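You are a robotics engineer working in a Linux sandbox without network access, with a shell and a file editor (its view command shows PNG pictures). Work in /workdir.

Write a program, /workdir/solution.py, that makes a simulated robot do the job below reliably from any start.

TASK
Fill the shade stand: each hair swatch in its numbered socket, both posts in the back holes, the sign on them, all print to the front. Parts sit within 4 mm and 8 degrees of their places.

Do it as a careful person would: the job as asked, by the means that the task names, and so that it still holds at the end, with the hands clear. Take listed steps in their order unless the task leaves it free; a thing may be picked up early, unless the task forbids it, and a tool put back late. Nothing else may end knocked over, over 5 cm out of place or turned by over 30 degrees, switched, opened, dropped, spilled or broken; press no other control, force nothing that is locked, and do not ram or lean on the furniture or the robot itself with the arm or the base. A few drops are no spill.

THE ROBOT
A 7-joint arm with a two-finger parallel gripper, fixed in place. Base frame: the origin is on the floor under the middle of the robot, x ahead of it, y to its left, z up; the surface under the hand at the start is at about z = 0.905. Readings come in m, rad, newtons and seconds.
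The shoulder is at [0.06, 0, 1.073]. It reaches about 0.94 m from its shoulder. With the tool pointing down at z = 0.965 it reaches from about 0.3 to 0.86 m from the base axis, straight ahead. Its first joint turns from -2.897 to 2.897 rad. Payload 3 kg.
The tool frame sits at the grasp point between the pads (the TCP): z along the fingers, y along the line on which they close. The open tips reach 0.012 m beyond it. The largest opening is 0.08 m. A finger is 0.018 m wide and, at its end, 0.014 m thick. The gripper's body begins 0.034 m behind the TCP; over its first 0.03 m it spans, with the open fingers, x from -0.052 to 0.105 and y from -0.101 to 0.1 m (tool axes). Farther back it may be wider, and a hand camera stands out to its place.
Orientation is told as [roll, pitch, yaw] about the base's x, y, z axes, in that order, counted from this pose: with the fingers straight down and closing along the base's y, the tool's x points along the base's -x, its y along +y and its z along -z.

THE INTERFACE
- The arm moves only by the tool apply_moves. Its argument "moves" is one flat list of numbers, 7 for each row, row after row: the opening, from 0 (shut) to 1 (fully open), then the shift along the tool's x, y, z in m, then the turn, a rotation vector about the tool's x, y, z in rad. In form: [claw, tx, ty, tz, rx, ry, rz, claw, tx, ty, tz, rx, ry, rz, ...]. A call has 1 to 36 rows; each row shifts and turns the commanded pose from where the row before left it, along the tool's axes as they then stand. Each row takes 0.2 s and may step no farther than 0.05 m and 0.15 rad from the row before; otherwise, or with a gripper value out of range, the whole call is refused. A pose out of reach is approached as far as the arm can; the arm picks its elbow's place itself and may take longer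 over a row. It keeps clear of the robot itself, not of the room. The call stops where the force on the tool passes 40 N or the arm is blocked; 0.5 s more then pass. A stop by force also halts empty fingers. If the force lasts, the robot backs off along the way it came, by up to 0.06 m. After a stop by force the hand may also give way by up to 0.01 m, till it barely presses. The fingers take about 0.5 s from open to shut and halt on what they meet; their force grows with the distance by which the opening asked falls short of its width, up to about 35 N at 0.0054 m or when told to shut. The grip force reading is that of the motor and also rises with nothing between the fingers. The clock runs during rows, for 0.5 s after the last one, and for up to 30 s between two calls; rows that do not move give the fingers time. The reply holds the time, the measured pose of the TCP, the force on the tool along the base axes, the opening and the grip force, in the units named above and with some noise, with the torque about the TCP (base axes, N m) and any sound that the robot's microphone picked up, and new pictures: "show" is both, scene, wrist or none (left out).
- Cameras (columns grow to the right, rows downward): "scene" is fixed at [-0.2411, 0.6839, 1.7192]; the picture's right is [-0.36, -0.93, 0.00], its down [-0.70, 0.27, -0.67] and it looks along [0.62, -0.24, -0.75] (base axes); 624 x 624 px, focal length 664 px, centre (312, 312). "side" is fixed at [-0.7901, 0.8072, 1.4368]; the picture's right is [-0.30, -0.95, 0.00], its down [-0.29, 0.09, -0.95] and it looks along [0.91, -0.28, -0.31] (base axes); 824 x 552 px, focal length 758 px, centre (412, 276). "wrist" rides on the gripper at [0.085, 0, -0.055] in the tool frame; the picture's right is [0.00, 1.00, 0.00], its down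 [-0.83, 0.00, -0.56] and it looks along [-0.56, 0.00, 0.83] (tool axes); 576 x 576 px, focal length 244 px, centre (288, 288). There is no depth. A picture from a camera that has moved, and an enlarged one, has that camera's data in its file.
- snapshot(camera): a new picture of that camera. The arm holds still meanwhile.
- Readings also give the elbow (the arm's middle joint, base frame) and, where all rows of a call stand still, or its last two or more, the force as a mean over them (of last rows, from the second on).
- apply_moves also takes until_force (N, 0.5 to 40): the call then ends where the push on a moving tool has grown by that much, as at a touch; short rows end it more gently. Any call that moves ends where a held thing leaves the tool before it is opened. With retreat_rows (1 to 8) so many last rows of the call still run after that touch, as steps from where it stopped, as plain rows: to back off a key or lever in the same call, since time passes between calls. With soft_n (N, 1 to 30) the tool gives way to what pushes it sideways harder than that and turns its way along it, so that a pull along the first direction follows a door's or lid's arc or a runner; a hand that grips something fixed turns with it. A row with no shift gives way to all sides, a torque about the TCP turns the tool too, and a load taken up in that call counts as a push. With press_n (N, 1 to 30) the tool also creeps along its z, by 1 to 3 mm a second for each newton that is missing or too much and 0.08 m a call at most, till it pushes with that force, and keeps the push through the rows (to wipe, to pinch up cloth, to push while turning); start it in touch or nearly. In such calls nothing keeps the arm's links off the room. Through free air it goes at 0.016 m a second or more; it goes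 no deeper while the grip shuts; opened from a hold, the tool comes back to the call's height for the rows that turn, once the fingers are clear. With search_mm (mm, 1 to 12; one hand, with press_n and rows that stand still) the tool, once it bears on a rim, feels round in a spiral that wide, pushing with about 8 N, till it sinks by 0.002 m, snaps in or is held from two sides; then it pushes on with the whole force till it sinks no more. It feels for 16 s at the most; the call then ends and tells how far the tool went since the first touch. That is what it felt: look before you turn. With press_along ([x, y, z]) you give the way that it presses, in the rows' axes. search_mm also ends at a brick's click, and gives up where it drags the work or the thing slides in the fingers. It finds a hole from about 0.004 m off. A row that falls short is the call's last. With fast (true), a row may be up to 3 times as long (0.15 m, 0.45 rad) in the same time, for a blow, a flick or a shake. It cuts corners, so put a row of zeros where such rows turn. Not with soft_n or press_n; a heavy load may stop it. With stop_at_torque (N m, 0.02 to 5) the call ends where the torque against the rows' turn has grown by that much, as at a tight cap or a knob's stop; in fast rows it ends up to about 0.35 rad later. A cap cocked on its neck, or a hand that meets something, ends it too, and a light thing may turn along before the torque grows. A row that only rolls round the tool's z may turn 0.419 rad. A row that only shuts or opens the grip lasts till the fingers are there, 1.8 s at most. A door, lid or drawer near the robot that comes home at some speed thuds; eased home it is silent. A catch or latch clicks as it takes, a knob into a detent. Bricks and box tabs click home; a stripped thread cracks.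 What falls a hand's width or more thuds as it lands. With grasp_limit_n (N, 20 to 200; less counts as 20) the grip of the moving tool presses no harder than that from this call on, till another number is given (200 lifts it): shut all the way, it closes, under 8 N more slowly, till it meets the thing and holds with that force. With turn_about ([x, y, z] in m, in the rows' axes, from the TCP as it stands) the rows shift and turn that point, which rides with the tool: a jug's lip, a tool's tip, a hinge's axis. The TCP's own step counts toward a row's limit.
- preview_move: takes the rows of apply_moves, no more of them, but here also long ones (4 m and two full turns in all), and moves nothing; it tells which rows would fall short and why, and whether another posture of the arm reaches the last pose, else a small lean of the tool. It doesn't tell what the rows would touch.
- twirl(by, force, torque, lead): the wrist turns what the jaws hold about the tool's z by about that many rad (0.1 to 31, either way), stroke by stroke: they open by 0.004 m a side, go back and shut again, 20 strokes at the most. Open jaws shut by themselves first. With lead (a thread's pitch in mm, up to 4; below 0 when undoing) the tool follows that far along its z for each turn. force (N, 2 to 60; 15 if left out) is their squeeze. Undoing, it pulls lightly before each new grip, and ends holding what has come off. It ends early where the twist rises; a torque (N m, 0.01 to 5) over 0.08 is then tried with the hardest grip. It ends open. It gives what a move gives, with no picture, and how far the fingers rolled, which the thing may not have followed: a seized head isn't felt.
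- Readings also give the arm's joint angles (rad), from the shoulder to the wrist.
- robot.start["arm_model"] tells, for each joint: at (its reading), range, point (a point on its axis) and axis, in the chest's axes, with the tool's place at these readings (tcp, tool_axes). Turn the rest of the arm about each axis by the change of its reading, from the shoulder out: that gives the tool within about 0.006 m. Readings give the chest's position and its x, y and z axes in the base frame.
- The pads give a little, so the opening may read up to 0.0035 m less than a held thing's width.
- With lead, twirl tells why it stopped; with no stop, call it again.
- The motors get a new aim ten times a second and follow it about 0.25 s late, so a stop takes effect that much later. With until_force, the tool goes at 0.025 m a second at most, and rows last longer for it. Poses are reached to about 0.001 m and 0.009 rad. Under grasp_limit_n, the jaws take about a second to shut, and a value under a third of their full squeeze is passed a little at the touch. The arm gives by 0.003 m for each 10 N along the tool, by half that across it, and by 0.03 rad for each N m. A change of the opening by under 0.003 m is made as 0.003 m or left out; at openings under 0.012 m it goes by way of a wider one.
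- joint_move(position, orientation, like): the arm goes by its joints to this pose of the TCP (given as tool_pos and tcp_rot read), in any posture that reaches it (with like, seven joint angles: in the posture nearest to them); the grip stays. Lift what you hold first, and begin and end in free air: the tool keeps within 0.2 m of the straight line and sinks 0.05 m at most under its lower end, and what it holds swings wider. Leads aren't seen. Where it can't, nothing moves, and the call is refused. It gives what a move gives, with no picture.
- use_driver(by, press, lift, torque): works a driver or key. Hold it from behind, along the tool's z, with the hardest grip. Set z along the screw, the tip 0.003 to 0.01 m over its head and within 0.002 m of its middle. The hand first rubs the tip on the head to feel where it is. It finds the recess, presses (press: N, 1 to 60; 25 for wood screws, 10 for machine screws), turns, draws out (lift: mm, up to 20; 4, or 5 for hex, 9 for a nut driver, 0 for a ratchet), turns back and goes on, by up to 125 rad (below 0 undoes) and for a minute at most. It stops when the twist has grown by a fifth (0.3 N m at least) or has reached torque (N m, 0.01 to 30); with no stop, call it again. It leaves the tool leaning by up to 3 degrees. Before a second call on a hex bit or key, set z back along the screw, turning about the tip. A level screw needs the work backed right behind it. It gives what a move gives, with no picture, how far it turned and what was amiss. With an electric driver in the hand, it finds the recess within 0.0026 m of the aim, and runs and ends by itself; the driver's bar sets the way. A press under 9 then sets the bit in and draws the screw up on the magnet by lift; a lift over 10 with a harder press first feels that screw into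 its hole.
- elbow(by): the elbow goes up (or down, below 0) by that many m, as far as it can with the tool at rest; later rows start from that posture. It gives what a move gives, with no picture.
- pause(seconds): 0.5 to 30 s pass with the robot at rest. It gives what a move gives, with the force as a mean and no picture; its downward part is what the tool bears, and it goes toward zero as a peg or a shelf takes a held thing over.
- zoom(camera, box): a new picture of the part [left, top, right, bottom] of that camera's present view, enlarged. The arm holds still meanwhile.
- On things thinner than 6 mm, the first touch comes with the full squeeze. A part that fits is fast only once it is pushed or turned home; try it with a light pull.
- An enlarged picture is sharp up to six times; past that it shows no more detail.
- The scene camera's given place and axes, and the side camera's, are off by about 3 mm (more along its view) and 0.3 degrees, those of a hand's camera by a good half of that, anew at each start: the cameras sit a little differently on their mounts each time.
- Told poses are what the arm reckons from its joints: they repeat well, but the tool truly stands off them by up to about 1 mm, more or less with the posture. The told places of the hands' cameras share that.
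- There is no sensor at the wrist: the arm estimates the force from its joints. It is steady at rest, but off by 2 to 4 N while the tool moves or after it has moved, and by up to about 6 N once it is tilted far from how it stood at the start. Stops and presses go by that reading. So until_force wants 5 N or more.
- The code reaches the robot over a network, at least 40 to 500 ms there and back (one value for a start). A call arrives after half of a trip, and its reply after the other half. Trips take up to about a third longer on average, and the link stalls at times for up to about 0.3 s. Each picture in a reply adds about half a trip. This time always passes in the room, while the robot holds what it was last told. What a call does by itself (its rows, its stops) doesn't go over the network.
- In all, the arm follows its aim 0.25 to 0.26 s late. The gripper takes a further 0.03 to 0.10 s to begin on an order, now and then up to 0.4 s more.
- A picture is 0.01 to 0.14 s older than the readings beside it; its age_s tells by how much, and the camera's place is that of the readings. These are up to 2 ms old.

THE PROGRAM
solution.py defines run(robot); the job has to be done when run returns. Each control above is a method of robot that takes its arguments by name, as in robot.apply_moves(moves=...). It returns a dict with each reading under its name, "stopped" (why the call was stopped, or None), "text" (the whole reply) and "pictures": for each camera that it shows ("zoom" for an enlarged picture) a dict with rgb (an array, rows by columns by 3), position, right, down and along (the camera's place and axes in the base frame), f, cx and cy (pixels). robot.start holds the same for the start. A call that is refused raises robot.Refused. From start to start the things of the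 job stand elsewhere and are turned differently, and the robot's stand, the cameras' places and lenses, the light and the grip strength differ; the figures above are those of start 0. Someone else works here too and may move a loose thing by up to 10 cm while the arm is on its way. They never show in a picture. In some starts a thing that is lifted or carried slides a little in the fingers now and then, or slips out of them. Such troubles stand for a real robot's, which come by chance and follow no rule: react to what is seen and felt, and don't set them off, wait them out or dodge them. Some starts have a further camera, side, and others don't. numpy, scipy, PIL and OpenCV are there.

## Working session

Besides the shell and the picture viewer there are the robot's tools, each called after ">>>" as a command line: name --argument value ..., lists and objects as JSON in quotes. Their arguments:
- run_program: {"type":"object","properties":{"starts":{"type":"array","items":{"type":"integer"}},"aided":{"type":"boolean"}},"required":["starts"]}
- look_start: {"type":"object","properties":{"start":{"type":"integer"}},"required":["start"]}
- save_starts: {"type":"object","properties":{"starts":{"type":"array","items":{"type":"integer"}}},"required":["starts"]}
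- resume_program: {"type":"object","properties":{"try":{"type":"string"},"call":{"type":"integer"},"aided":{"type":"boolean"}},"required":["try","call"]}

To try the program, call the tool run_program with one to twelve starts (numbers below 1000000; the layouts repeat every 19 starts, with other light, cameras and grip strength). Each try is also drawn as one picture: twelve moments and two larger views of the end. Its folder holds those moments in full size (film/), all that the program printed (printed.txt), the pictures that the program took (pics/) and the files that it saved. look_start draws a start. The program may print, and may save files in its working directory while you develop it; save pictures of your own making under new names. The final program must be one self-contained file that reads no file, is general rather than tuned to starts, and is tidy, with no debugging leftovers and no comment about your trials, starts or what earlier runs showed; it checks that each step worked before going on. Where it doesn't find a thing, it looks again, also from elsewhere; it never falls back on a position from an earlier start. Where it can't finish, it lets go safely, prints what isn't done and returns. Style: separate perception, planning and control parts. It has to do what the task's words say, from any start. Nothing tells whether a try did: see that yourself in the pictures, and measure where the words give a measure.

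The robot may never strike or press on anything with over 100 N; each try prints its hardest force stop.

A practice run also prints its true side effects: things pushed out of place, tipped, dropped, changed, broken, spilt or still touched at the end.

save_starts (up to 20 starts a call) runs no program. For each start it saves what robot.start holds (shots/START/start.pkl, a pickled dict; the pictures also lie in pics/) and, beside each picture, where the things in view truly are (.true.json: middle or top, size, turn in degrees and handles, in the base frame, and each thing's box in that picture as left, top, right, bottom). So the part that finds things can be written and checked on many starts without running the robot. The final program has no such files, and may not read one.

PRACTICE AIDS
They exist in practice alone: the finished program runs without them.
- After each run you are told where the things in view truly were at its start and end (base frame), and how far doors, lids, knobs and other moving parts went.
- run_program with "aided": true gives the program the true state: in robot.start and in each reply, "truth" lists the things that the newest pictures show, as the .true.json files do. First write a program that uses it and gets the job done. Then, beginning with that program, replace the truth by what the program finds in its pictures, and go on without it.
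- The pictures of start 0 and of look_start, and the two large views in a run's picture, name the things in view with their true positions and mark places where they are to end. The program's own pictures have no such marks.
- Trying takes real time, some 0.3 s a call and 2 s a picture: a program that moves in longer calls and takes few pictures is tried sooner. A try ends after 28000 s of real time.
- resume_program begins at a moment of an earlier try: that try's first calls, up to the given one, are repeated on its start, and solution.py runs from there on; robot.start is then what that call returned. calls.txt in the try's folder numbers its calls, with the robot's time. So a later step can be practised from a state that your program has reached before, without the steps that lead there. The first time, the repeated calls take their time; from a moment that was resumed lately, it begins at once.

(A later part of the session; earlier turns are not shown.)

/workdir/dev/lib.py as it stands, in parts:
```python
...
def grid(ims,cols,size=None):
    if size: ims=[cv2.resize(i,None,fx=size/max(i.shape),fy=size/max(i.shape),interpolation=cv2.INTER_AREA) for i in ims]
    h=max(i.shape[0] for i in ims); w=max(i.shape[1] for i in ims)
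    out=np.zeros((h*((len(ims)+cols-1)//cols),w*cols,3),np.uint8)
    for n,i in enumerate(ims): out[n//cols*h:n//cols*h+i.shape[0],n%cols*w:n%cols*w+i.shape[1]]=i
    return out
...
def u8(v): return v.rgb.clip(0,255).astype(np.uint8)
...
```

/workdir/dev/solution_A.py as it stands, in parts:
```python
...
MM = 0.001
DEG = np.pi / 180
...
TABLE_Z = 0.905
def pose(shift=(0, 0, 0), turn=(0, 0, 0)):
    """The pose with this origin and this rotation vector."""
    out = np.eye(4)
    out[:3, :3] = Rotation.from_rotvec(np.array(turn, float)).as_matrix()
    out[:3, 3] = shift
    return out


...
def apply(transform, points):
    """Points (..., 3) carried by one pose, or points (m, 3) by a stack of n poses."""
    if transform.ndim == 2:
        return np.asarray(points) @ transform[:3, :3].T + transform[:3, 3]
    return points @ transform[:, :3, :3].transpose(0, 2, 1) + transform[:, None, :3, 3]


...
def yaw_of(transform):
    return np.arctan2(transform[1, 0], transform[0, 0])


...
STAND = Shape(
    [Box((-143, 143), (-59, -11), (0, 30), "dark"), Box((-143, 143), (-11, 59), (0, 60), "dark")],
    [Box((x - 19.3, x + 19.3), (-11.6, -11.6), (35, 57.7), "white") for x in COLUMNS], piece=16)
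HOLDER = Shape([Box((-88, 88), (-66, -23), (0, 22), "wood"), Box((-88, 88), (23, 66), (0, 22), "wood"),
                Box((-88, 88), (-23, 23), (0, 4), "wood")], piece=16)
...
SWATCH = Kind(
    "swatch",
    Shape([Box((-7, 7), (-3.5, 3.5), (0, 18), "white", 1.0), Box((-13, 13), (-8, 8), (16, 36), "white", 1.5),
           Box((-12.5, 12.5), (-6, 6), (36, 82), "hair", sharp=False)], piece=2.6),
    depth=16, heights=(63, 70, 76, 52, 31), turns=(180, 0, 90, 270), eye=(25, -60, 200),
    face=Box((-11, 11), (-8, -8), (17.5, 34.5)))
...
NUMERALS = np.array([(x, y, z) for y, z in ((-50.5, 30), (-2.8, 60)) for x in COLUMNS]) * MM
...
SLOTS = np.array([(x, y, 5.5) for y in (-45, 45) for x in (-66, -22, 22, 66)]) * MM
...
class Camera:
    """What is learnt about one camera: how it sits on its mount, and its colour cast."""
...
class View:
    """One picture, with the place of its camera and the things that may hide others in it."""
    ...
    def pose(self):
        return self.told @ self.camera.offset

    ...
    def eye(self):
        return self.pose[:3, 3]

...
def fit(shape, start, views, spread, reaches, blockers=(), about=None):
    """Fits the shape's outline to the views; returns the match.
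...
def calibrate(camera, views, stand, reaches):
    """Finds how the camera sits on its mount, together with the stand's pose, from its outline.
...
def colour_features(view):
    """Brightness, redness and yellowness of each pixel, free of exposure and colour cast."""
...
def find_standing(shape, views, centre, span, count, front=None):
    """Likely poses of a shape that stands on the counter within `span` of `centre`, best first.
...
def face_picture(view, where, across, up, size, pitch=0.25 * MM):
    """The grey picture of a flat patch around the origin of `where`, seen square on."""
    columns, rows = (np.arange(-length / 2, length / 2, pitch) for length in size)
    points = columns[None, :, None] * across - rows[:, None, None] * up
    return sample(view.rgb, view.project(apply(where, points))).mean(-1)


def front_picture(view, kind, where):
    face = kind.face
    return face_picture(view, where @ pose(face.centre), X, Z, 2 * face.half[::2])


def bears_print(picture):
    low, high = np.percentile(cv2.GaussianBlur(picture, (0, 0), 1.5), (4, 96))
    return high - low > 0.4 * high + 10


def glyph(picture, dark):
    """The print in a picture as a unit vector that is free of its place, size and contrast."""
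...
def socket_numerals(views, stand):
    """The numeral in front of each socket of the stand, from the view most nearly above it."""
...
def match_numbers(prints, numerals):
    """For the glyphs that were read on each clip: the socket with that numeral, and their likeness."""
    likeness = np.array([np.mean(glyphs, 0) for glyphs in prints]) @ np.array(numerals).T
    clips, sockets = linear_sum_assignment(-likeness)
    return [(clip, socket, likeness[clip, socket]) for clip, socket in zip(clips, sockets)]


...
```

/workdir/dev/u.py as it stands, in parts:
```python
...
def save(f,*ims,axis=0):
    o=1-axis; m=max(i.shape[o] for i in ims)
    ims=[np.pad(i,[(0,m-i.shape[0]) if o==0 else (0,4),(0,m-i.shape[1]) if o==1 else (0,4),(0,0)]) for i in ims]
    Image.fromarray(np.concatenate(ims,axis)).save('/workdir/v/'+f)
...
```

>>> run_program --starts '[21,22,23,24,25,26,27,28,29,30]' --aided false

```text
start 21: the program ran to its end; ended at 700 s after 467 calls; force stops 0; side effects: none; picture: runs/022_start21/film.png
truly, at the start (base frame, m): black hair swatch middle [0.562, 0.089, 0.952], turned -46.0 degrees; brown hair swatch middle [0.158, 0.522, 0.952], turned -27.0 degrees; red hair swatch middle [0.596, 0.184, 0.952], turned -46.0 degrees; orange hair swatch middle [0.159, 0.622, 0.952], turned -27.0 degrees; gold hair swatch middle [0.079, 0.561, 0.952], turned -27.0 degrees; cream hair swatch middle [0.531, 0.121, 0.952], turned -46.0 degrees; grey hair swatch middle [0.198, 0.602, 0.952], turned -27.0 degrees; pink hair swatch middle [0.592, 0.058, 0.952], turned -46.0 degrees; purple hair swatch middle [0.197, 0.502, 0.952], turned -27.0 degrees; blue hair swatch middle [0.501, 0.153, 0.952], turned -46.0 degrees; teal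 hair swatch middle [0.626, 0.152, 0.952], turned -46.0 degrees; green hair swatch middle [0.119, 0.542, 0.952], turned -27.0 degrees; gold sign post middle [0.12, 0.642, 0.972], turned -27.0 degrees; gold sign post middle [0.657, 0.12, 0.972], turned -46.0 degrees; black shade sign middle [0.312, 0.325, 0.93], turned -52.0 degrees; wooden swatch holder middle [0.579, 0.137, 0.916], turned -46.0 degrees
truly, at the end (base frame, m): black hair swatch middle [0.303, 0.467, 0.96], turned -45.0 degrees; brown hair swatch middle [0.335, 0.434, 0.96], turned -45.0 degrees; red hair swatch middle [0.368, 0.402, 0.96], turned -45.0 degrees; orange hair swatch middle [0.401, 0.369, 0.96], turned -45.0 degrees; gold hair swatch middle [0.433, 0.337, 0.96], turned -45.0 degrees; cream hair swatch middle [0.466, 0.304, 0.96], turned -45.0 degrees; grey hair swatch middle [0.336, 0.5, 0.99], turned -45.0 degrees; pink hair swatch middle [0.369, 0.467, 0.99], turned -45.0 degrees; purple hair swatch middle [0.401, 0.435, 0.99], turned -45.0 degrees; blue hair swatch middle [0.434, 0.402, 0.99], turned -45.0 degrees; teal hair swatch middle [0.467, 0.37, 0.99], turned -45.0 degrees; green hair swatch middle [0.499, 0.337, 0.99], turned -45.0 degrees; gold sign post middle [0.372, 0.513, 1.003], turned 135.0 degrees; gold sign post middle [0.513, 0.373, 1.003], turned 136.0 degrees; black shade sign middle [0.442, 0.443, 1.071], turned -45.0 degrees; wooden swatch holder middle [0.579, 0.137, 0.916], turned -46.0 degrees
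truly, parts that move: first purple clip jaw turns from 0 (shut) to 28 (open) degrees: -0 at the start, -0 to -0 on the way, -0 at the end
The stand is filled.

start 22: the program ran to its end; ended at 1039 s after 686 calls; force stops 0; side effects: none; picture: runs/022_start22/film.png
truly, at the start (base frame, m): black hair swatch middle [0.554, 0.197, 0.952], turned -40.0 degrees; brown hair swatch middle [0.152, 0.583, 0.952], turned -38.0 degrees; red hair swatch middle [0.577, 0.294, 0.952], turned -40.0 degrees; orange hair swatch middle [0.172, 0.681, 0.952], turned -38.0 degrees; gold hair swatch middle [0.082, 0.637, 0.952], turned -38.0 degrees; cream hair swatch middle [0.52, 0.225, 0.952], turned -40.0 degrees; grey hair swatch middle [0.207, 0.654, 0.952], turned -38.0 degrees; pink hair swatch middle [0.587, 0.169, 0.952], turned -40.0 degrees; purple hair swatch middle [0.186, 0.556, 0.952], turned -38.0 degrees; blue hair swatch middle [0.486, 0.253, 0.952], turned -40.0 degrees; teal hair swatch middle [0.611, 0.266, 0.952], turned -40.0 degrees; green hair swatch middle [0.117, 0.61, 0.952], turned -38.0 degrees; gold sign post middle [0.138, 0.708, 0.972], turned -38.0 degrees; gold sign post middle [0.645, 0.238, 0.972], turned -40.0 degrees; black shade sign middle [0.34, 0.359, 0.93], turned -41.0 degrees; wooden swatch holder middle [0.162, 0.632, 0.916], turned -38.0 degrees
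truly, at the end (base frame, m): black hair swatch middle [0.304, 0.537, 0.96], turned -45.0 degrees; brown hair swatch middle [0.336, 0.505, 0.96], turned -45.0 degrees; red hair swatch middle [0.369, 0.472, 0.96], turned -45.0 degrees; orange hair swatch middle [0.401, 0.44, 0.96], turned -45.0 degrees; gold hair swatch middle [0.433, 0.407, 0.96], turned -44.0 degrees; cream hair swatch middle [0.466, 0.375, 0.96], turned -45.0 degrees; grey hair swatch middle [0.336, 0.57, 0.99], turned -45.0 degrees; pink hair swatch middle [0.369, 0.538, 0.99], turned -45.0 degrees; purple hair swatch middle [0.402, 0.505, 0.99], turned -45.0 degrees; blue hair swatch middle [0.434, 0.473, 0.99], turned -45.0 degrees; teal hair swatch middle [0.466, 0.441, 0.99], turned -45.0 degrees; green hair swatch middle [0.499, 0.408, 0.99], turned -45.0 degrees; gold sign post middle [0.372, 0.585, 1.003], turned 45.0 degrees; gold sign post middle [0.514, 0.443, 1.003], turned 135.0 degrees; black shade sign middle [0.443, 0.515, 1.071], turned -45.0 degrees; wooden swatch holder middle [0.162, 0.632, 0.916], turned -38.0 degrees
swatch 8: it slipped out of the fingers.
swatch 8: it did not follow the fingers.
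The stand is filled.

start 23: the program ran to its end; ended at 713 s after 490 calls; force stops 0; side effects: none; picture: runs/022_start23/film.png
truly, at the start (base frame, m): black hair swatch middle [0.467, 0.211, 0.952], turned -46.0 degrees; brown hair swatch middle [0.042, 0.592, 0.952], turned -46.0 degrees; red hair swatch middle [0.502, 0.305, 0.952], turned -46.0 degrees; orange hair swatch middle [0.076, 0.687, 0.952], turned -46.0 degrees; gold hair swatch middle [-0.019, 0.656, 0.952], turned -46.0 degrees; cream hair swatch middle [0.437, 0.243, 0.952], turned -46.0 degrees; grey hair swatch middle [0.107, 0.655, 0.952], turned -46.0 degrees; pink hair swatch middle [0.497, 0.179, 0.952], turned -46.0 degrees; purple hair swatch middle [0.073, 0.561, 0.952], turned -46.0 degrees; blue hair swatch middle [0.406, 0.275, 0.952], turned -46.0 degrees; teal hair swatch middle [0.532, 0.273, 0.952], turned -46.0 degrees; green hair swatch middle [0.011, 0.624, 0.952], turned -46.0 degrees; gold sign post middle [0.045, 0.718, 0.972], turned -46.0 degrees; gold sign post middle [0.562, 0.241, 0.972], turned -46.0 degrees; black shade sign middle [0.237, 0.436, 0.93], turned -49.0 degrees; black shade stand middle [0.339, 0.48, 0.935], turned -45.0 degrees
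truly, at the end (base frame, m): black hair swatch middle [0.233, 0.537, 0.96], turned -45.0 degrees; brown hair swatch middle [0.265, 0.505, 0.96], turned -45.0 degrees; red hair swatch middle [0.298, 0.472, 0.96], turned -45.0 degrees; orange hair swatch middle [0.33, 0.44, 0.96], turned -45.0 degrees; gold hair swatch middle [0.363, 0.407, 0.96], turned -45.0 degrees; cream hair swatch middle [0.396, 0.374, 0.96], turned -45.0 degrees; grey hair swatch middle [0.266, 0.57, 0.99], turned -45.0 degrees; pink hair swatch middle [0.298, 0.538, 0.99], turned -45.0 degrees; purple hair swatch middle [0.331, 0.505, 0.99], turned -45.0 degrees; blue hair swatch middle [0.363, 0.473, 0.99], turned -45.0 degrees; teal hair swatch middle [0.396, 0.44, 0.99], turned -45.0 degrees; green hair swatch middle [0.429, 0.408, 0.99], turned -45.0 degrees; gold sign post middle [0.302, 0.584, 1.003], turned -45.0 degrees; gold sign post middle [0.443, 0.443, 1.003], turned -45.0 degrees; black shade sign middle [0.372, 0.514, 1.071], turned -45.0 degrees; black shade stand middle [0.339, 0.48, 0.935], turned -45.0 degrees
The stand is filled.

start 24: the program ran to its end; ended at 853 s after 500 calls; force stops 0; side effects: none; picture: runs/022_start24/film.png
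truly, at the start (base frame, m): black hair swatch middle [0.684, 0.165, 0.952], turned -15.0 degrees; brown hair swatch middle [0.269, 0.539, 0.952], turned -46.0 degrees; red hair swatch middle [0.664, 0.264, 0.952], turned -15.0 degrees; orange hair swatch middle [0.303, 0.633, 0.952], turned -46.0 degrees; gold hair swatch middle [0.208, 0.602, 0.952], turned -46.0 degrees; cream hair swatch middle [0.641, 0.177, 0.952], turned -15.0 degrees; grey hair swatch middle [0.334, 0.602, 0.952], turned -46.0 degrees; pink hair swatch middle [0.726, 0.154, 0.952], turned -15.0 degrees; purple hair swatch middle [0.3, 0.507, 0.952], turned -46.0 degrees; blue hair swatch middle [0.599, 0.188, 0.952], turned -15.0 degrees; teal hair swatch middle [0.707, 0.252, 0.952], turned -15.0 degrees; green hair swatch middle [0.238, 0.57, 0.952], turned -46.0 degrees; gold sign post middle [0.272, 0.665, 0.972], turned -46.0 degrees; gold sign post middle [0.75, 0.241, 0.972], turned -15.0 degrees; black shade sign middle [0.449, 0.355, 0.93], turned -38.0 degrees; wooden swatch holder middle [0.286, 0.586, 0.916], turned -46.0 degrees
truly, at the end (base frame, m): black hair swatch middle [0.409, 0.502, 0.96], turned -45.0 degrees; brown hair swatch middle [0.442, 0.47, 0.96], turned -45.0 degrees; red hair swatch middle [0.474, 0.437, 0.96], turned -45.0 degrees; orange hair swatch middle [0.507, 0.405, 0.96], turned -45.0 degrees; gold hair swatch middle [0.539, 0.372, 0.96], turned -45.0 degrees; cream hair swatch middle [0.572, 0.34, 0.96], turned -45.0 degrees; grey hair swatch middle [0.443, 0.535, 0.99], turned -46.0 degrees; pink hair swatch middle [0.475, 0.503, 0.99], turned -45.0 degrees; purple hair swatch middle [0.507, 0.47, 0.99], turned -45.0 degrees; blue hair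 swatch middle [0.54, 0.437, 0.99], turned -45.0 degrees; teal hair swatch middle [0.573, 0.405, 0.99], turned -45.0 degrees; green hair swatch middle [0.605, 0.372, 0.99], turned -45.0 degrees; gold sign post middle [0.478, 0.549, 1.003], turned 135.0 degrees; gold sign post middle [0.619, 0.408, 1.003], turned -45.0 degrees; black shade sign middle [0.549, 0.479, 1.071], turned -45.0 degrees; wooden swatch holder middle [0.286, 0.586, 0.916], turned -46.0 degrees
truly, parts that move: first purple clip jaw turns from 0 (shut) to 28 (open) degrees: -0 at the start, -0 to -0 on the way, -0 at the end
The stand is filled.

start 25: the program ran to its end; ended at 804 s after 489 calls; force stops 0; side effects: none; picture: runs/022_start25/film.png
truly, at the start (base frame, m): black hair swatch middle [0.601, 0.052, 0.952], turned -16.0 degrees; brown hair swatch middle [0.138, 0.451, 0.952], turned -37.0 degrees; red hair swatch middle [0.584, 0.15, 0.952], turned -16.0 degrees; orange hair swatch middle [0.158, 0.55, 0.952], turned -37.0 degrees; gold hair swatch middle [0.068, 0.505, 0.952], turned -37.0 degrees; cream hair swatch middle [0.559, 0.064, 0.952], turned -16.0 degrees; grey hair swatch middle [0.193, 0.523, 0.952], turned -37.0 degrees; pink hair swatch middle [0.644, 0.04, 0.952], turned -16.0 degrees; purple hair swatch middle [0.173, 0.425, 0.952], turned -37.0 degrees; blue hair swatch middle [0.517, 0.076, 0.952], turned -16.0 degrees; teal hair swatch middle [0.626, 0.138, 0.952], turned -16.0 degrees; green hair swatch middle [0.103, 0.478, 0.952], turned -37.0 degrees; gold sign post middle [0.123, 0.576, 0.972], turned -37.0 degrees; gold sign post middle [0.668, 0.126, 0.972], turned -16.0 degrees; black shade sign middle [0.345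, 0.224, 0.93], turned -34.0 degrees; wooden swatch holder middle [0.148, 0.5, 0.916], turned -37.0 degrees
truly, at the end (base frame, m): black hair swatch middle [0.303, 0.396, 0.96], turned -45.0 degrees; brown hair swatch middle [0.336, 0.363, 0.96], turned -45.0 degrees; red hair swatch middle [0.368, 0.33, 0.96], turned -45.0 degrees; orange hair swatch middle [0.401, 0.298, 0.96], turned -45.0 degrees; gold hair swatch middle [0.433, 0.266, 0.96], turned -45.0 degrees; cream hair swatch middle [0.466, 0.233, 0.96], turned -45.0 degrees; grey hair swatch middle [0.336, 0.429, 0.99], turned -45.0 degrees; pink hair swatch middle [0.369, 0.397, 0.99], turned -45.0 degrees; purple hair swatch middle [0.402, 0.364, 0.99], turned -45.0 degrees; blue hair swatch middle [0.434, 0.331, 0.99], turned -45.0 degrees; teal hair swatch middle [0.466, 0.298, 0.99], turned -45.0 degrees; green hair swatch middle [0.499, 0.267, 0.99], turned -45.0 degrees; gold sign post middle [0.372, 0.442, 1.003], turned -45.0 degrees; gold sign post middle [0.513, 0.301, 1.003], turned 135.0 degrees; black shade sign middle [0.443, 0.372, 1.071], turned -45.0 degrees; wooden swatch holder middle [0.148, 0.501, 0.916], turned -37.0 degrees
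The stand is filled.

start 26: the program ran to its end; ended at 1453 s after 1008 calls; force stops 0; side effects: none; picture: runs/022_start26/film.png
truly, at the start (base frame, m): black hair swatch middle [0.623, 0.141, 0.952], turned -37.0 degrees; brown hair swatch middle [0.247, 0.511, 0.952], turned -34.0 degrees; red hair swatch middle [0.642, 0.239, 0.952], turned -37.0 degrees; orange hair swatch middle [0.261, 0.61, 0.952], turned -34.0 degrees; gold hair swatch middle [0.174, 0.561, 0.952], turned -34.0 degrees; cream hair swatch middle [0.588, 0.167, 0.952], turned -37.0 degrees; grey hair swatch middle [0.298, 0.585, 0.952], turned -34.0 degrees; pink hair swatch middle [0.658, 0.114, 0.952], turned -37.0 degrees; purple hair swatch middle [0.283, 0.486, 0.952], turned -34.0 degrees; blue hair swatch middle [0.553, 0.194, 0.952], turned -37.0 degrees; teal hair swatch middle [0.677, 0.212, 0.952], turned -37.0 degrees; green hair swatch middle [0.211, 0.536, 0.952], turned -34.0 degrees; gold sign post middle [0.225, 0.635, 0.972], turned -34.0 degrees; gold sign post middle [0.712, 0.186, 0.972], turned -37.0 degrees; black shade sign middle [0.368, 0.335, 0.93], turned -42.0 degrees; wooden swatch holder middle [0.632, 0.19, 0.916], turned -37.0 degrees
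truly, at the end (base frame, m): black hair swatch middle [0.537, 0.37, 0.99], turned -45.0 degrees; brown hair swatch middle [0.569, 0.337, 0.99], turned -45.0 degrees; red hair swatch middle [0.537, 0.304, 0.96], turned -45.0 degrees; orange hair swatch middle [0.504, 0.336, 0.96], turned -45.0 degrees; gold hair swatch middle [0.439, 0.402, 0.96], turned -45.0 degrees; cream hair swatch middle [0.44, 0.467, 0.99], turned -45.0 degrees; grey hair swatch middle [0.505, 0.402, 0.99], turned -45.0 degrees; pink hair swatch middle [0.406, 0.434, 0.96], turned -45.0 degrees; purple hair swatch middle [0.471, 0.369, 0.96], turned -45.0 degrees; blue hair swatch middle [0.472, 0.435, 0.99], turned -45.0 degrees; teal hair swatch middle [0.407, 0.5, 0.99], turned -45.0 degrees; green hair swatch middle [0.374, 0.466, 0.96], turned -45.0 degrees; gold sign post middle [0.442, 0.514, 1.003], turned -45.0 degrees; gold sign post middle [0.584, 0.373, 1.003], turned 45.0 degrees; black shade sign middle [0.513, 0.443, 1.071], turned -45.0 degrees; wooden swatch holder middle [0.632, 0.19, 0.916], turned -37.0 degrees
swatch 1: it would not go in.
swatch 7: the arm cannot get at it.
Not done: swatch 2 is not in its place; swatch 7 is not in its place.

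start 27: the program ran to its end; ended at 736 s after 487 calls; force stops 0; side effects: none; picture: runs/022_start27/film.png
truly, at the start (base frame, m): black hair swatch middle [0.534, 0.261, 0.952], turned -69.0 degrees; brown hair swatch middle [0.097, 0.631, 0.952], turned -42.0 degrees; red hair swatch middle [0.602, 0.334, 0.952], turned -69.0 degrees; orange hair swatch middle [0.124, 0.727, 0.952], turned -42.0 degrees; gold hair swatch middle [0.031, 0.69, 0.952], turned -42.0 degrees; cream hair swatch middle [0.518, 0.302, 0.952], turned -69.0 degrees; grey hair swatch middle [0.157, 0.698, 0.952], turned -42.0 degrees; pink hair swatch middle [0.549, 0.22, 0.952], turned -69.0 degrees; purple hair swatch middle [0.129, 0.601, 0.952], turned -42.0 degrees; blue hair swatch middle [0.502, 0.343, 0.952], turned -69.0 degrees; teal hair swatch middle [0.618, 0.293, 0.952], turned -69.0 degrees; green hair swatch middle [0.064, 0.66, 0.952], turned -42.0 degrees; gold sign post middle [0.091, 0.756, 0.972], turned -42.0 degrees; gold sign post middle [0.633, 0.252, 0.972], turned -69.0 degrees; black shade sign middle [0.245, 0.442, 0.93], turned -44.0 degrees; wooden swatch holder middle [0.11, 0.679, 0.916], turned -42.0 degrees
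truly, at the end (base frame, m): black hair swatch middle [0.268, 0.573, 0.96], turned -45.0 degrees; brown hair swatch middle [0.301, 0.54, 0.96], turned -45.0 degrees; red hair swatch middle [0.333, 0.507, 0.96], turned -45.0 degrees; orange hair swatch middle [0.365, 0.475, 0.96], turned -45.0 degrees; gold hair swatch middle [0.397, 0.442, 0.96], turned -45.0 degrees; cream hair swatch middle [0.43, 0.41, 0.96], turned -45.0 degrees; grey hair swatch middle [0.301, 0.605, 0.99], turned -45.0 degrees; pink hair swatch middle [0.333, 0.573, 0.99], turned -45.0 degrees; purple hair swatch middle [0.366, 0.541, 0.99], turned -45.0 degrees; blue hair swatch middle [0.398, 0.508, 0.99], turned -45.0 degrees; teal hair swatch middle [0.431, 0.475, 0.99], turned -45.0 degrees; green hair swatch middle [0.464, 0.443, 0.99], turned -45.0 degrees; gold sign post middle [0.337, 0.62, 1.003], turned -45.0 degrees; gold sign post middle [0.478, 0.478, 1.003], turned 135.0 degrees; black shade sign middle [0.408, 0.549, 1.071], turned -45.0 degrees; wooden swatch holder middle [0.11, 0.679, 0.916], turned -42.0 degrees
The stand is filled.

start 28: the program ran to its end; ended at 1051 s after 618 calls; force stops 0; side effects: none; picture: runs/022_start28/film.png
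truly, at the start (base frame, m): black hair swatch middle [0.611, 0.222, 0.952], turned -51.0 degrees; brown hair swatch middle [0.226, 0.625, 0.952], turned -54.0 degrees; red hair swatch middle [0.654, 0.312, 0.952], turned -51.0 degrees; orange hair swatch middle [0.272, 0.714, 0.952], turned -54.0 degrees; gold hair swatch middle [0.173, 0.696, 0.952], turned -54.0 degrees; cream hair swatch middle [0.584, 0.256, 0.952], turned -51.0 degrees; grey hair swatch middle [0.298, 0.678, 0.952], turned -54.0 degrees; pink hair swatch middle [0.639, 0.187, 0.952], turned -51.0 degrees; purple hair swatch middle [0.252, 0.589, 0.952], turned -54.0 degrees; blue hair swatch middle [0.556, 0.29, 0.952], turned -51.0 degrees; teal hair swatch middle [0.681, 0.278, 0.952], turned -51.0 degrees; green hair swatch middle [0.2, 0.66, 0.952], turned -54.0 degrees; gold sign post middle [0.246, 0.749, 0.972], turned -54.0 degrees; gold sign post middle [0.709, 0.243, 0.972], turned -51.0 degrees; black shade sign middle [0.386, 0.384, 0.93], turned -50.0 degrees; black shade stand middle [0.48, 0.48, 0.935], turned -45.0 degrees
truly, at the end (base frame, m): black hair swatch middle [0.374, 0.538, 0.96], turned -45.0 degrees; brown hair swatch middle [0.406, 0.505, 0.96], turned -45.0 degrees; red hair swatch middle [0.439, 0.473, 0.96], turned -45.0 degrees; orange hair swatch middle [0.471, 0.44, 0.96], turned -45.0 degrees; gold hair swatch middle [0.503, 0.407, 0.96], turned -45.0 degrees; cream hair swatch middle [0.536, 0.375, 0.96], turned -45.0 degrees; grey hair swatch middle [0.407, 0.57, 0.99], turned -45.0 degrees; pink hair swatch middle [0.44, 0.538, 0.99], turned -45.0 degrees; purple hair swatch middle [0.472, 0.506, 0.99], turned -45.0 degrees; blue hair swatch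 middle [0.505, 0.473, 0.99], turned -45.0 degrees; teal hair swatch middle [0.537, 0.44, 0.99], turned -45.0 degrees; green hair swatch middle [0.57, 0.408, 0.99], turned -45.0 degrees; gold sign post middle [0.442, 0.585, 1.003], turned -45.0 degrees; gold sign post middle [0.584, 0.443, 1.003], turned 135.0 degrees; black shade sign middle [0.514, 0.514, 1.071], turned -45.0 degrees; black shade stand middle [0.48, 0.48, 0.935], turned -45.0 degrees
swatch 10: it slipped out of the fingers.
sign: it slipped out of the fingers.
The stand is filled.

start 29: the program ran to its end; ended at 809 s after 502 calls; force stops 0; side effects: none; picture: runs/022_start29/film.png
truly, at the start (base frame, m): black hair swatch middle [0.489, 0.19, 0.952], turned -29.0 degrees; brown hair swatch middle [0.051, 0.648, 0.952], turned -69.0 degrees; red hair swatch middle [0.494, 0.29, 0.952], turned -29.0 degrees; orange hair swatch middle [0.118, 0.722, 0.952], turned -69.0 degrees; gold hair swatch middle [0.018, 0.73, 0.952], turned -69.0 degrees; cream hair swatch middle [0.451, 0.211, 0.952], turned -29.0 degrees; grey hair swatch middle [0.134, 0.681, 0.952], turned -69.0 degrees; pink hair swatch middle [0.528, 0.169, 0.952], turned -29.0 degrees; purple hair swatch middle [0.067, 0.607, 0.952], turned -69.0 degrees; blue hair swatch middle [0.412, 0.232, 0.952], turned -29.0 degrees; teal hair swatch middle [0.533, 0.269, 0.952], turned -29.0 degrees; green hair swatch middle [0.035, 0.689, 0.952], turned -69.0 degrees; gold sign post middle [0.102, 0.763, 0.972], turned -69.0 degrees; gold sign post middle [0.571, 0.247, 0.972], turned -29.0 degrees; black shade sign middle [0.261, 0.394, 0.93], turned -35.0 degrees; black shade stand middle [0.339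, 0.48, 0.935], turned -45.0 degrees
truly, at the end (base frame, m): black hair swatch middle [0.232, 0.537, 0.96], turned -45.0 degrees; brown hair swatch middle [0.265, 0.504, 0.96], turned -45.0 degrees; red hair swatch middle [0.297, 0.472, 0.96], turned -45.0 degrees; orange hair swatch middle [0.33, 0.44, 0.96], turned -45.0 degrees; gold hair swatch middle [0.362, 0.407, 0.96], turned -45.0 degrees; cream hair swatch middle [0.394, 0.374, 0.96], turned -45.0 degrees; grey hair swatch middle [0.266, 0.57, 0.99], turned -45.0 degrees; pink hair swatch middle [0.298, 0.537, 0.99], turned -45.0 degrees; purple hair swatch middle [0.33, 0.505, 0.99], turned -45.0 degrees; blue hair swatch middle [0.363, 0.472, 0.99], turned -45.0 degrees; teal hair swatch middle [0.396, 0.44, 0.99], turned -45.0 degrees; green hair swatch middle [0.427, 0.407, 0.99], turned -45.0 degrees; gold sign post middle [0.301, 0.584, 1.003], turned -45.0 degrees; gold sign post middle [0.442, 0.443, 1.003], turned 135.0 degrees; black shade sign middle [0.373, 0.513, 1.071], turned -45.0 degrees; black shade stand middle [0.338, 0.48, 0.935], turned -45.0 degrees
The stand is filled.

start 30: the program ran to its end; ended at 749 s after 480 calls; force stops 0; side effects: none; picture: runs/022_start30/film.png
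truly, at the start (base frame, m): black hair swatch middle [0.55, 0.112, 0.952], turned -71.0 degrees; brown hair swatch middle [0.199, 0.55, 0.952], turned -37.0 degrees; red hair swatch middle [0.621, 0.183, 0.952], turned -71.0 degrees; orange hair swatch middle [0.218, 0.648, 0.952], turned -37.0 degrees; gold hair swatch middle [0.129, 0.602, 0.952], turned -37.0 degrees; cream hair swatch middle [0.536, 0.154, 0.952], turned -71.0 degrees; grey hair swatch middle [0.253, 0.622, 0.952], turned -37.0 degrees; pink hair swatch middle [0.565, 0.071, 0.952], turned -71.0 degrees; purple hair swatch middle [0.235, 0.523, 0.952], turned -37.0 degrees; blue hair swatch middle [0.522, 0.196, 0.952], turned -71.0 degrees; teal hair swatch middle [0.636, 0.142, 0.952], turned -71.0 degrees; green hair swatch middle [0.164, 0.576, 0.952], turned -37.0 degrees; gold sign post middle [0.183, 0.674, 0.972], turned -37.0 degrees; gold sign post middle [0.65, 0.1, 0.972], turned -71.0 degrees; black shade sign middle [0.316, 0.333, 0.93], turned -38.0 degrees; black shade stand middle [0.409, 0.409, 0.935], turned -45.0 degrees
truly, at the end (base frame, m): black hair swatch middle [0.303, 0.466, 0.96], turned -45.0 degrees; brown hair swatch middle [0.336, 0.434, 0.96], turned -45.0 degrees; red hair swatch middle [0.368, 0.401, 0.96], turned -45.0 degrees; orange hair swatch middle [0.401, 0.369, 0.96], turned -45.0 degrees; gold hair swatch middle [0.433, 0.336, 0.96], turned -45.0 degrees; cream hair swatch middle [0.466, 0.304, 0.96], turned -45.0 degrees; grey hair swatch middle [0.337, 0.5, 0.99], turned -45.0 degrees; pink hair swatch middle [0.369, 0.467, 0.99], turned -45.0 degrees; purple hair swatch middle [0.402, 0.435, 0.99], turned -45.0 degrees; blue hair swatch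 middle [0.434, 0.402, 0.99], turned -45.0 degrees; teal hair swatch middle [0.466, 0.369, 0.99], turned -45.0 degrees; green hair swatch middle [0.499, 0.337, 0.99], turned -45.0 degrees; gold sign post middle [0.372, 0.514, 1.003], turned -45.0 degrees; gold sign post middle [0.514, 0.372, 1.003], turned -135.0 degrees; black shade sign middle [0.443, 0.443, 1.071], turned -45.0 degrees; black shade stand middle [0.409, 0.409, 0.935], turned -45.0 degrees
The stand is filled.
```

```bash
cd /workdir/runs/022_start26; ls; ls pics | head -60; head -80 calls.txt | tr '\n' ';'; cat pics/$(ls pics | grep json | sed -n 6p)
```

```text
calls.txt
film
film.png
pics
printed.txt
solution.py
000_scene.json
000_scene.png
000_side.json
000_side.png
000_wrist.json
000_wrist.png
004_zoom.json
004_zoom.png
007_zoom.json
007_zoom.png
011_zoom.json
011_zoom.png
014_zoom.json
014_zoom.png
017_zoom.json
017_zoom.png
021_zoom.json
021_zoom.png
024_zoom.json
024_zoom.png
027_zoom.json
027_zoom.png
031_wrist.json
031_wrist.png
035_wrist.json
035_wrist.png
038_wrist.json
038_wrist.png
042_zoom.json
042_zoom.png
045_zoom.json
045_zoom.png
050_zoom.json
050_zoom.png
053_zoom.json
053_zoom.png
057_zoom.json
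057_zoom.png
061_zoom.json
061_zoom.png
064_zoom.json
064_zoom.png
068_zoom.json
068_zoom.png
071_zoom.json
071_zoom.png
074_zoom.json
074_zoom.png
078_zoom.json
078_zoom.png
081_zoom.json
081_zoom.png
084_zoom.json
084_zoom.png
088_zoom.json
088_zoom.png
091_zoom.json
091_zoom.png
095_zoom.json
095_zoom.png
1 5.1 s preview_move;2 7.6 s apply_moves;3 7.7 s zoom;4 8.0 s preview_move;5 9.5 s apply_moves;6 9.6 s zoom;7 9.9 s preview_move;8 11.3 s apply_moves;9 11.5 s zoom;10 11.7 s preview_move;11 13.2 s apply_moves;12 13.3 s zoom;13 13.6 s preview_move;14 15.0 s apply_moves;15 15.1 s zoom;16 15.4 s preview_move;17 18.4 s apply_moves;18 18.7 s zoom;19 19.0 s preview_move;20 20.5 s apply_moves;21 20.6 s zoom;22 20.9 s preview_move;23 22.8 s apply_moves;24 22.9 s zoom;25 24.1 s preview_move;26 28.3 s apply_moves;27 28.4 s snapshot;28 28.7 s preview_move;29 30.9 s apply_moves;30 31.1 s snapshot;31 31.4 s preview_move;32 34.4 s apply_moves;33 34.6 s snapshot;34 44.9 s preview_move;35 47.1 s apply_moves;36 47.2 s zoom;37 47.5 s preview_move;38 48.9 s apply_moves;39 49.1 s zoom;40 49.9 s preview_move;41 53.3 s apply_moves;42 54.2 s apply_moves;43 54.4 s zoom;44 54.6 s preview_move;45 56.1 s apply_moves;46 56.2 s zoom;47 60.7 s preview_move;48 63.4 s apply_moves;49 63.6 s zoom;50 64.2 s preview_move;51 66.0 s apply_moves;52 66.2 s zoom;53 66.4 s preview_move;54 68.0 s apply_moves;55 68.2 s zoom;56 68.4 s preview_move;57 71.0 s apply_moves;58 71.2 s zoom;59 71.4 s preview_move;60 72.5 s apply_moves;61 72.6 s zoom;62 72.8 s preview_move;63 73.9 s apply_moves;64 74.0 s zoom;65 74.3 s preview_move;66 78.9 s apply_moves;67 79.1 s zoom;68 79.3 s preview_move;69 81.1 s apply_moves;70 81.3 s zoom;71 81.5 s preview_move;72 82.6 s apply_moves;73 82.7 s zoom;74 82.9 s preview_move;75 84.4 s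 apply_moves;76 84.5 s zoom;77 84.8 s preview_move;78 85.9 s apply_moves;79 86.1 s zoom;80 86.6 s preview_move;{"position": [0.4411, 0.3471, 1.1639], "right": [-0.7039, 0.7103, 0.0016], "down": [0.5862, 0.5796, 0.566], "along": [0.4011, 0.3994, -0.8244], "f": 362.5, "cx": 288.0, "cy": 406.0, "age_s": 0.023}
```

View /workdir/runs/022_start26/film.png

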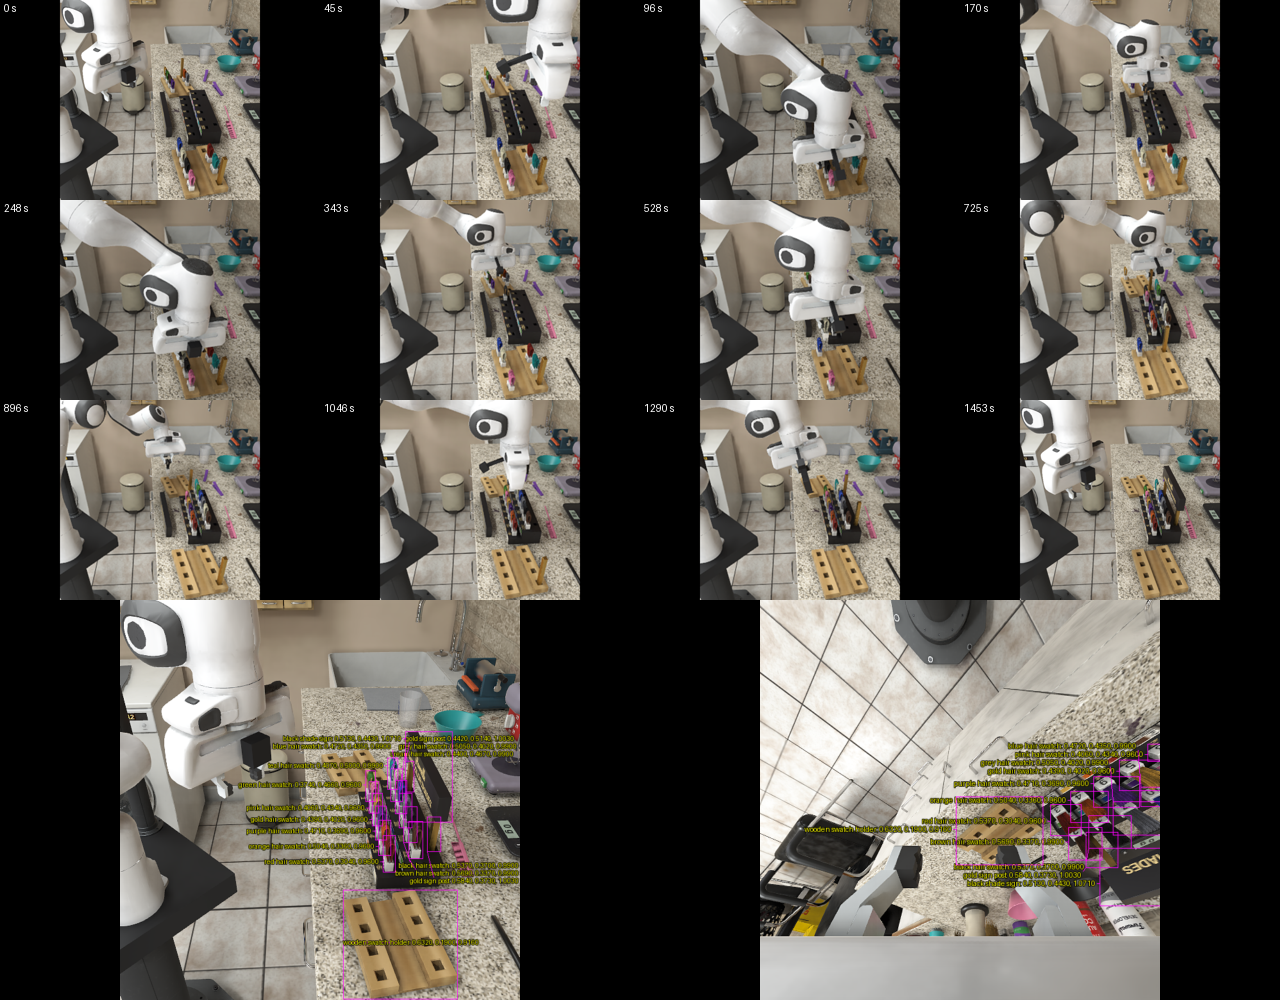

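```bash
cd /workdir/dev; cat > d4.py <<'EOF'
from lib import *
def pics(d):
    out=[]
    for f in sorted(glob.glob(d+'/pics/*.png'),key=lambda f:(int(os.path.basename(f).split('_')[0]),f)):
        p=json.load(open(f[:-3]+'json')); p['file']=f; out.append(p)
    return out
def load(p,cam):
    q=dict(p); q['rgb']=np.array(Image.open(p['file']).convert('RGB')); return View(q,cam)
if __name__=='__main__':
    P=pics('/workdir/runs/022_start26'); cam=Camera(); V=[load(p,cam) for p in P[3:11]]
    Q=pics('/workdir/runs/022_start25'); W=[load(p,Camera()) for p in Q[3:11] ]
    save('a.png',grid([u8(v) for v in V[1:4]]+[u8(v) for v in W[1:4]],3))
EOF
python d4.py
```

```text
(no output)
```

View /workdir/v/a.png

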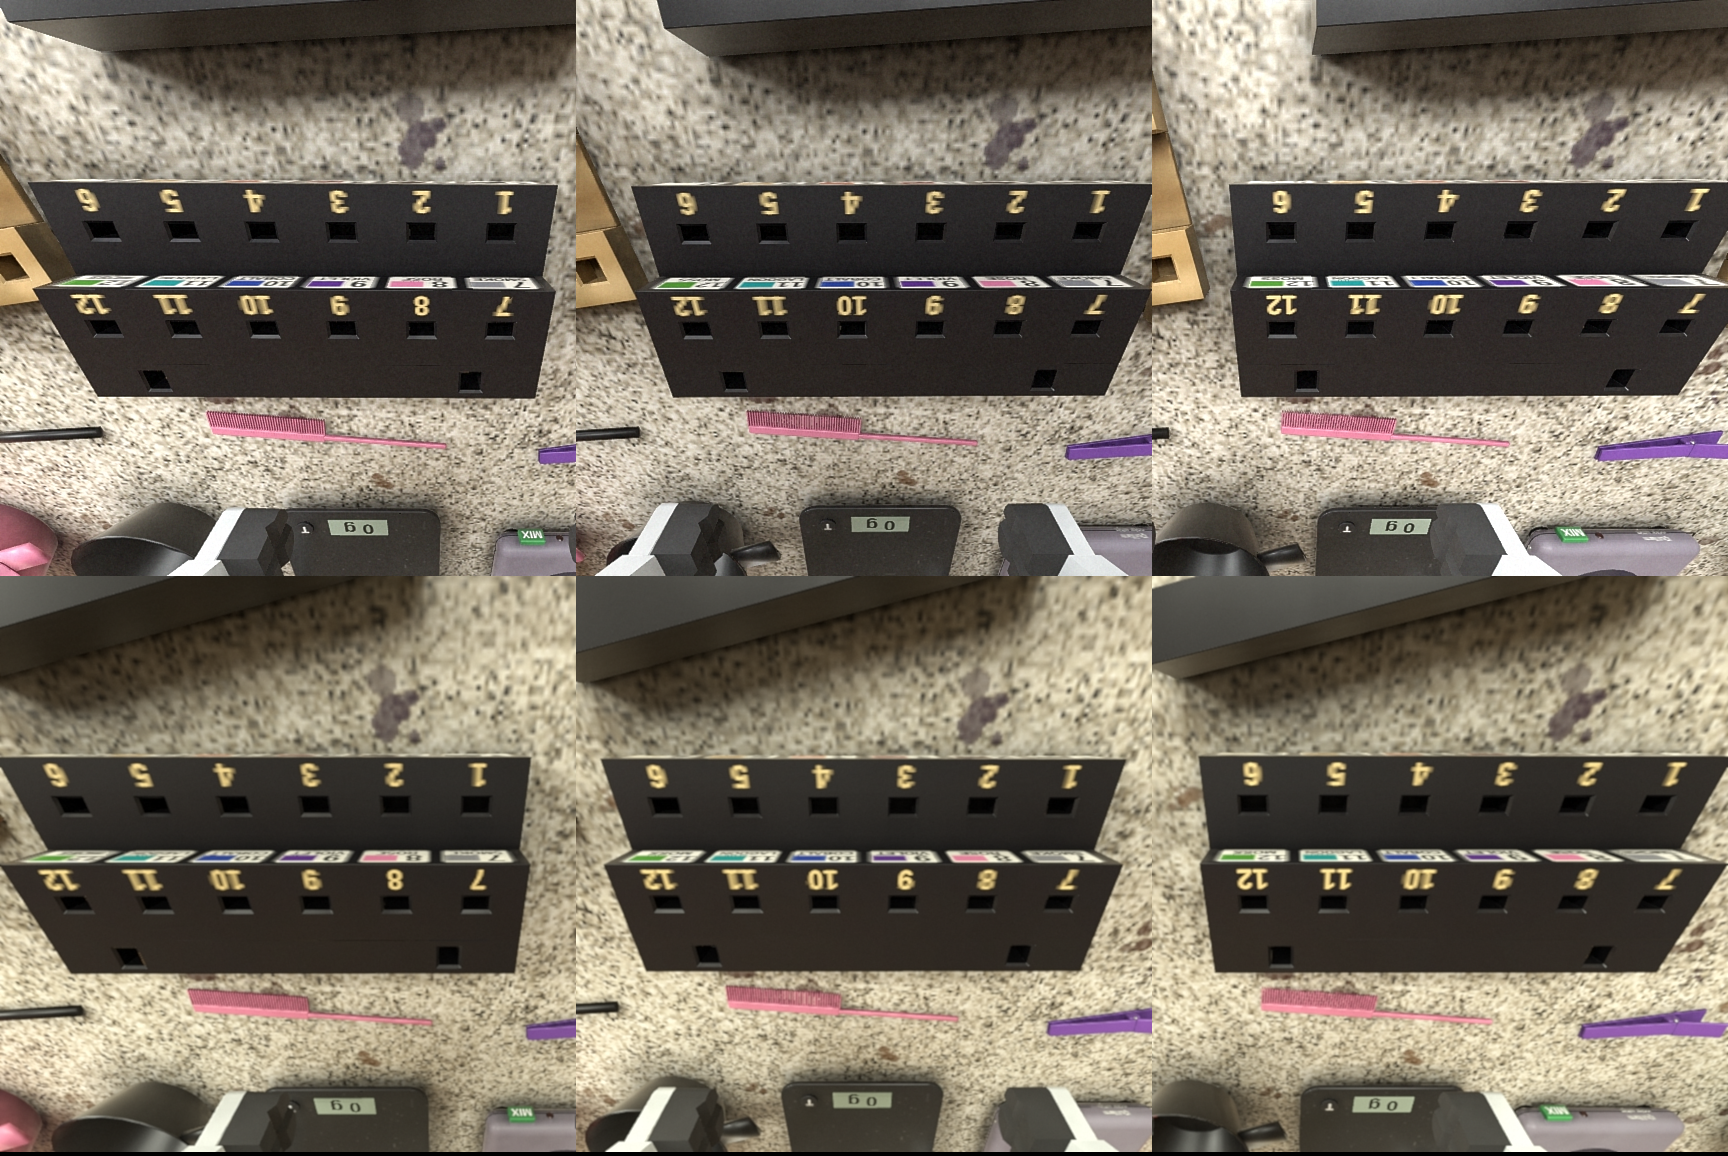

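```bash
cd /workdir/dev; cat > d5.py <<'EOF'
from d4 import *
def survey(d,first=3):
    P=pics(d); P=[p for p in P if not os.path.basename(p['file']).startswith('000')]
    cam=Camera(); w0=load(dict(json.load(open(d+'/pics/000_wrist.json')),file=d+'/pics/000_wrist.png'),cam); colour_features(w0)
    V=[load(p,cam) for p in P[:60]]
    g=pose((*(V[0].eye[:2]+0.11*np.array([1,1])/2**.5),TABLE_Z),-45*DEG*Z)
    g=max((fit(STAND,q,[V[0]],(15,15,0,0,0,3),(16,10,5,3)) for q in find_standing(STAND,[V[0]],g[:3,3],0.2,2)),key=merit).pose
    m=calibrate(cam,V[1:8],g,(10,7,4,2,1,1)); stand=m.pose
    nums=socket_numerals(V[1:4],stand)
    out=[]
    for h in find_standing(HOLDER,V[8:11],stand[:3,3],0.7,3,yaw_of(stand)):
        k=[i for i in range(11,min(len(V),40)) if np.linalg.norm(V[i].eye-apply(h,np.array((0,-60,290))*MM))<0.045]
        if not k: continue
        views=V[k[0]:k[0]+2]
        for reaches in ((12,8,4,2),(3,1)):
            h,share,*_=fit(HOLDER,h,views,(10,10,0,0,0,5),reaches,[(SWATCH.shape,h@pose(s)) for s in SLOTS])
        if share<0.45: continue
        for s in SLOTS[[0,1,2,3,5,6]]:
            mm=fit(SWATCH.shape,h@pose(s),views,(1,1,.5,.5,.5,1),(2,1),[(HOLDER,h)])
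            out.append((mm,views[1]))
    return stand,nums,out,V
if __name__=='__main__':
    rows=[]
    for s in (26,25):
        stand,nums,out,V=survey(f'/workdir/runs/022_start{s}')
        ps=[front_picture(v,SWATCH,m.pose) for m,v in out]
        print(s,[round(m.share,2) for m,v in out]); print([(bears_print(p),*np.percentile(cv2.GaussianBlur(p,(0,0),1.5),(4,96)).round().astype(int).tolist()) for p in ps])
        print([(int(j)+1,round(float(l),2)) for i,j,l in match_numbers([[glyph(p,True)] for p in ps],nums)])
        rows+= [g8(p/255) for p in ps]
        if s==26: big=[u8(out[0][1]),u8(out[-1][1])]
    a=cv2.resize(grid(rows,12),None,fx=1.09,fy=1.09); save('a.png',grid([grid(big,2),a],1)[:576+a.shape[0]])
EOF
python d5.py
```

```text
26 [1.0, 1.0, 1.0, 1.0, 1.0, 0.84, 1.0, 1.0, 1.0, 0.98, 1.0, 0.93]
[(np.True_, 57, 252), (np.True_, 51, 251), (np.True_, 55, 251), (np.True_, 55, 253), (np.True_, 38, 201), (np.True_, 42, 201), (np.True_, 41, 213), (np.True_, 44, 208), (np.True_, 41, 212), (np.True_, 38, 213), (np.True_, 24, 147), (np.True_, 27, 145)]
[(3, 0.63), (11, 0.52), (9, 0.53), (12, 0.57), (8, 0.61), (6, 0.61), (10, 0.67), (7, 0.57), (5, 0.6), (2, 0.63), (1, 0.58), (4, 0.52)]
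25 [1.0, 1.0, 1.0, 1.0, 1.0, 0.93, 1.0, 1.0, 1.0, 1.0, 1.0, 0.95]
[(np.True_, 65, 216), (np.True_, 64, 200), (np.True_, 64, 196), (np.True_, 53, 200), (np.True_, 37, 151), (np.True_, 44, 146), (np.True_, 83, 250), (np.True_, 77, 250), (np.True_, 77, 249), (np.True_, 82, 250), (np.True_, 68, 217), (np.True_, 61, 210)]
[(5, 0.82), (12, 0.83), (2, 0.84), (9, 0.79), (4, 0.85), (7, 0.9), (10, 0.87), (6, 0.72), (1, 0.72), (8, 0.84), (3, 0.84), (11, 0.87)]
```

View /workdir/v/a.png

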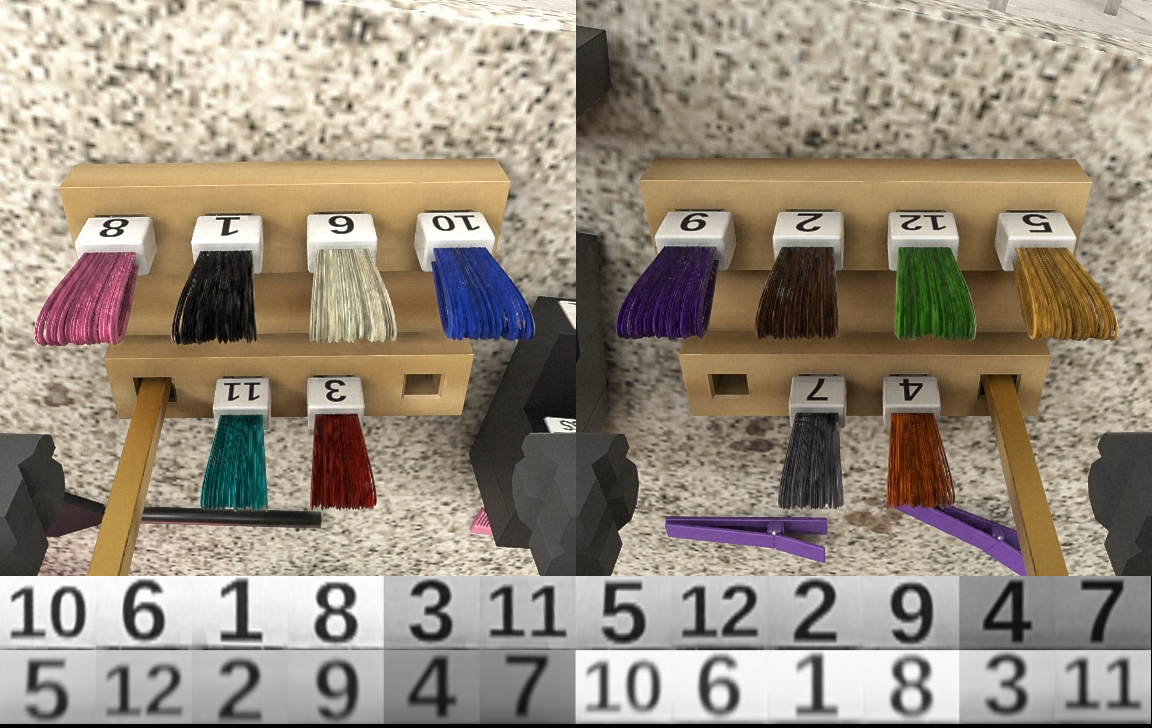

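```bash
cd /workdir/dev; cat > d6.py <<'EOF'
from d5 import *
rows=[]; keep={}
for s in (26,25):
    stand,nums,out,V=survey(f'/workdir/runs/022_start{s}')
    ps=[front_picture(v,SWATCH,m.pose) for m,v in out]
    cr=[]
    for spot in NUMERALS:
        where=stand@pose(spot); view=min(V[1:4],key=lambda v:np.linalg.norm(v.eye-where[:3,3]))
        cr.append(face_picture(view,where,X,Y,(22*MM,15*MM)))
    G=lambda g: g8(cv2.resize(g.reshape(32,32),(68,68))*6+0.3)
    rows+=[g8(p/255) for p in cr]+[G(g) for g in nums]+[g8(p/255) for p in ps]+[G(glyph(p,True)) for p in ps]
save('a.png',cv2.resize(grid(rows,12),None,fx=1.5,fy=1.5))
EOF
python d6.py
```

```text
(no output)
```

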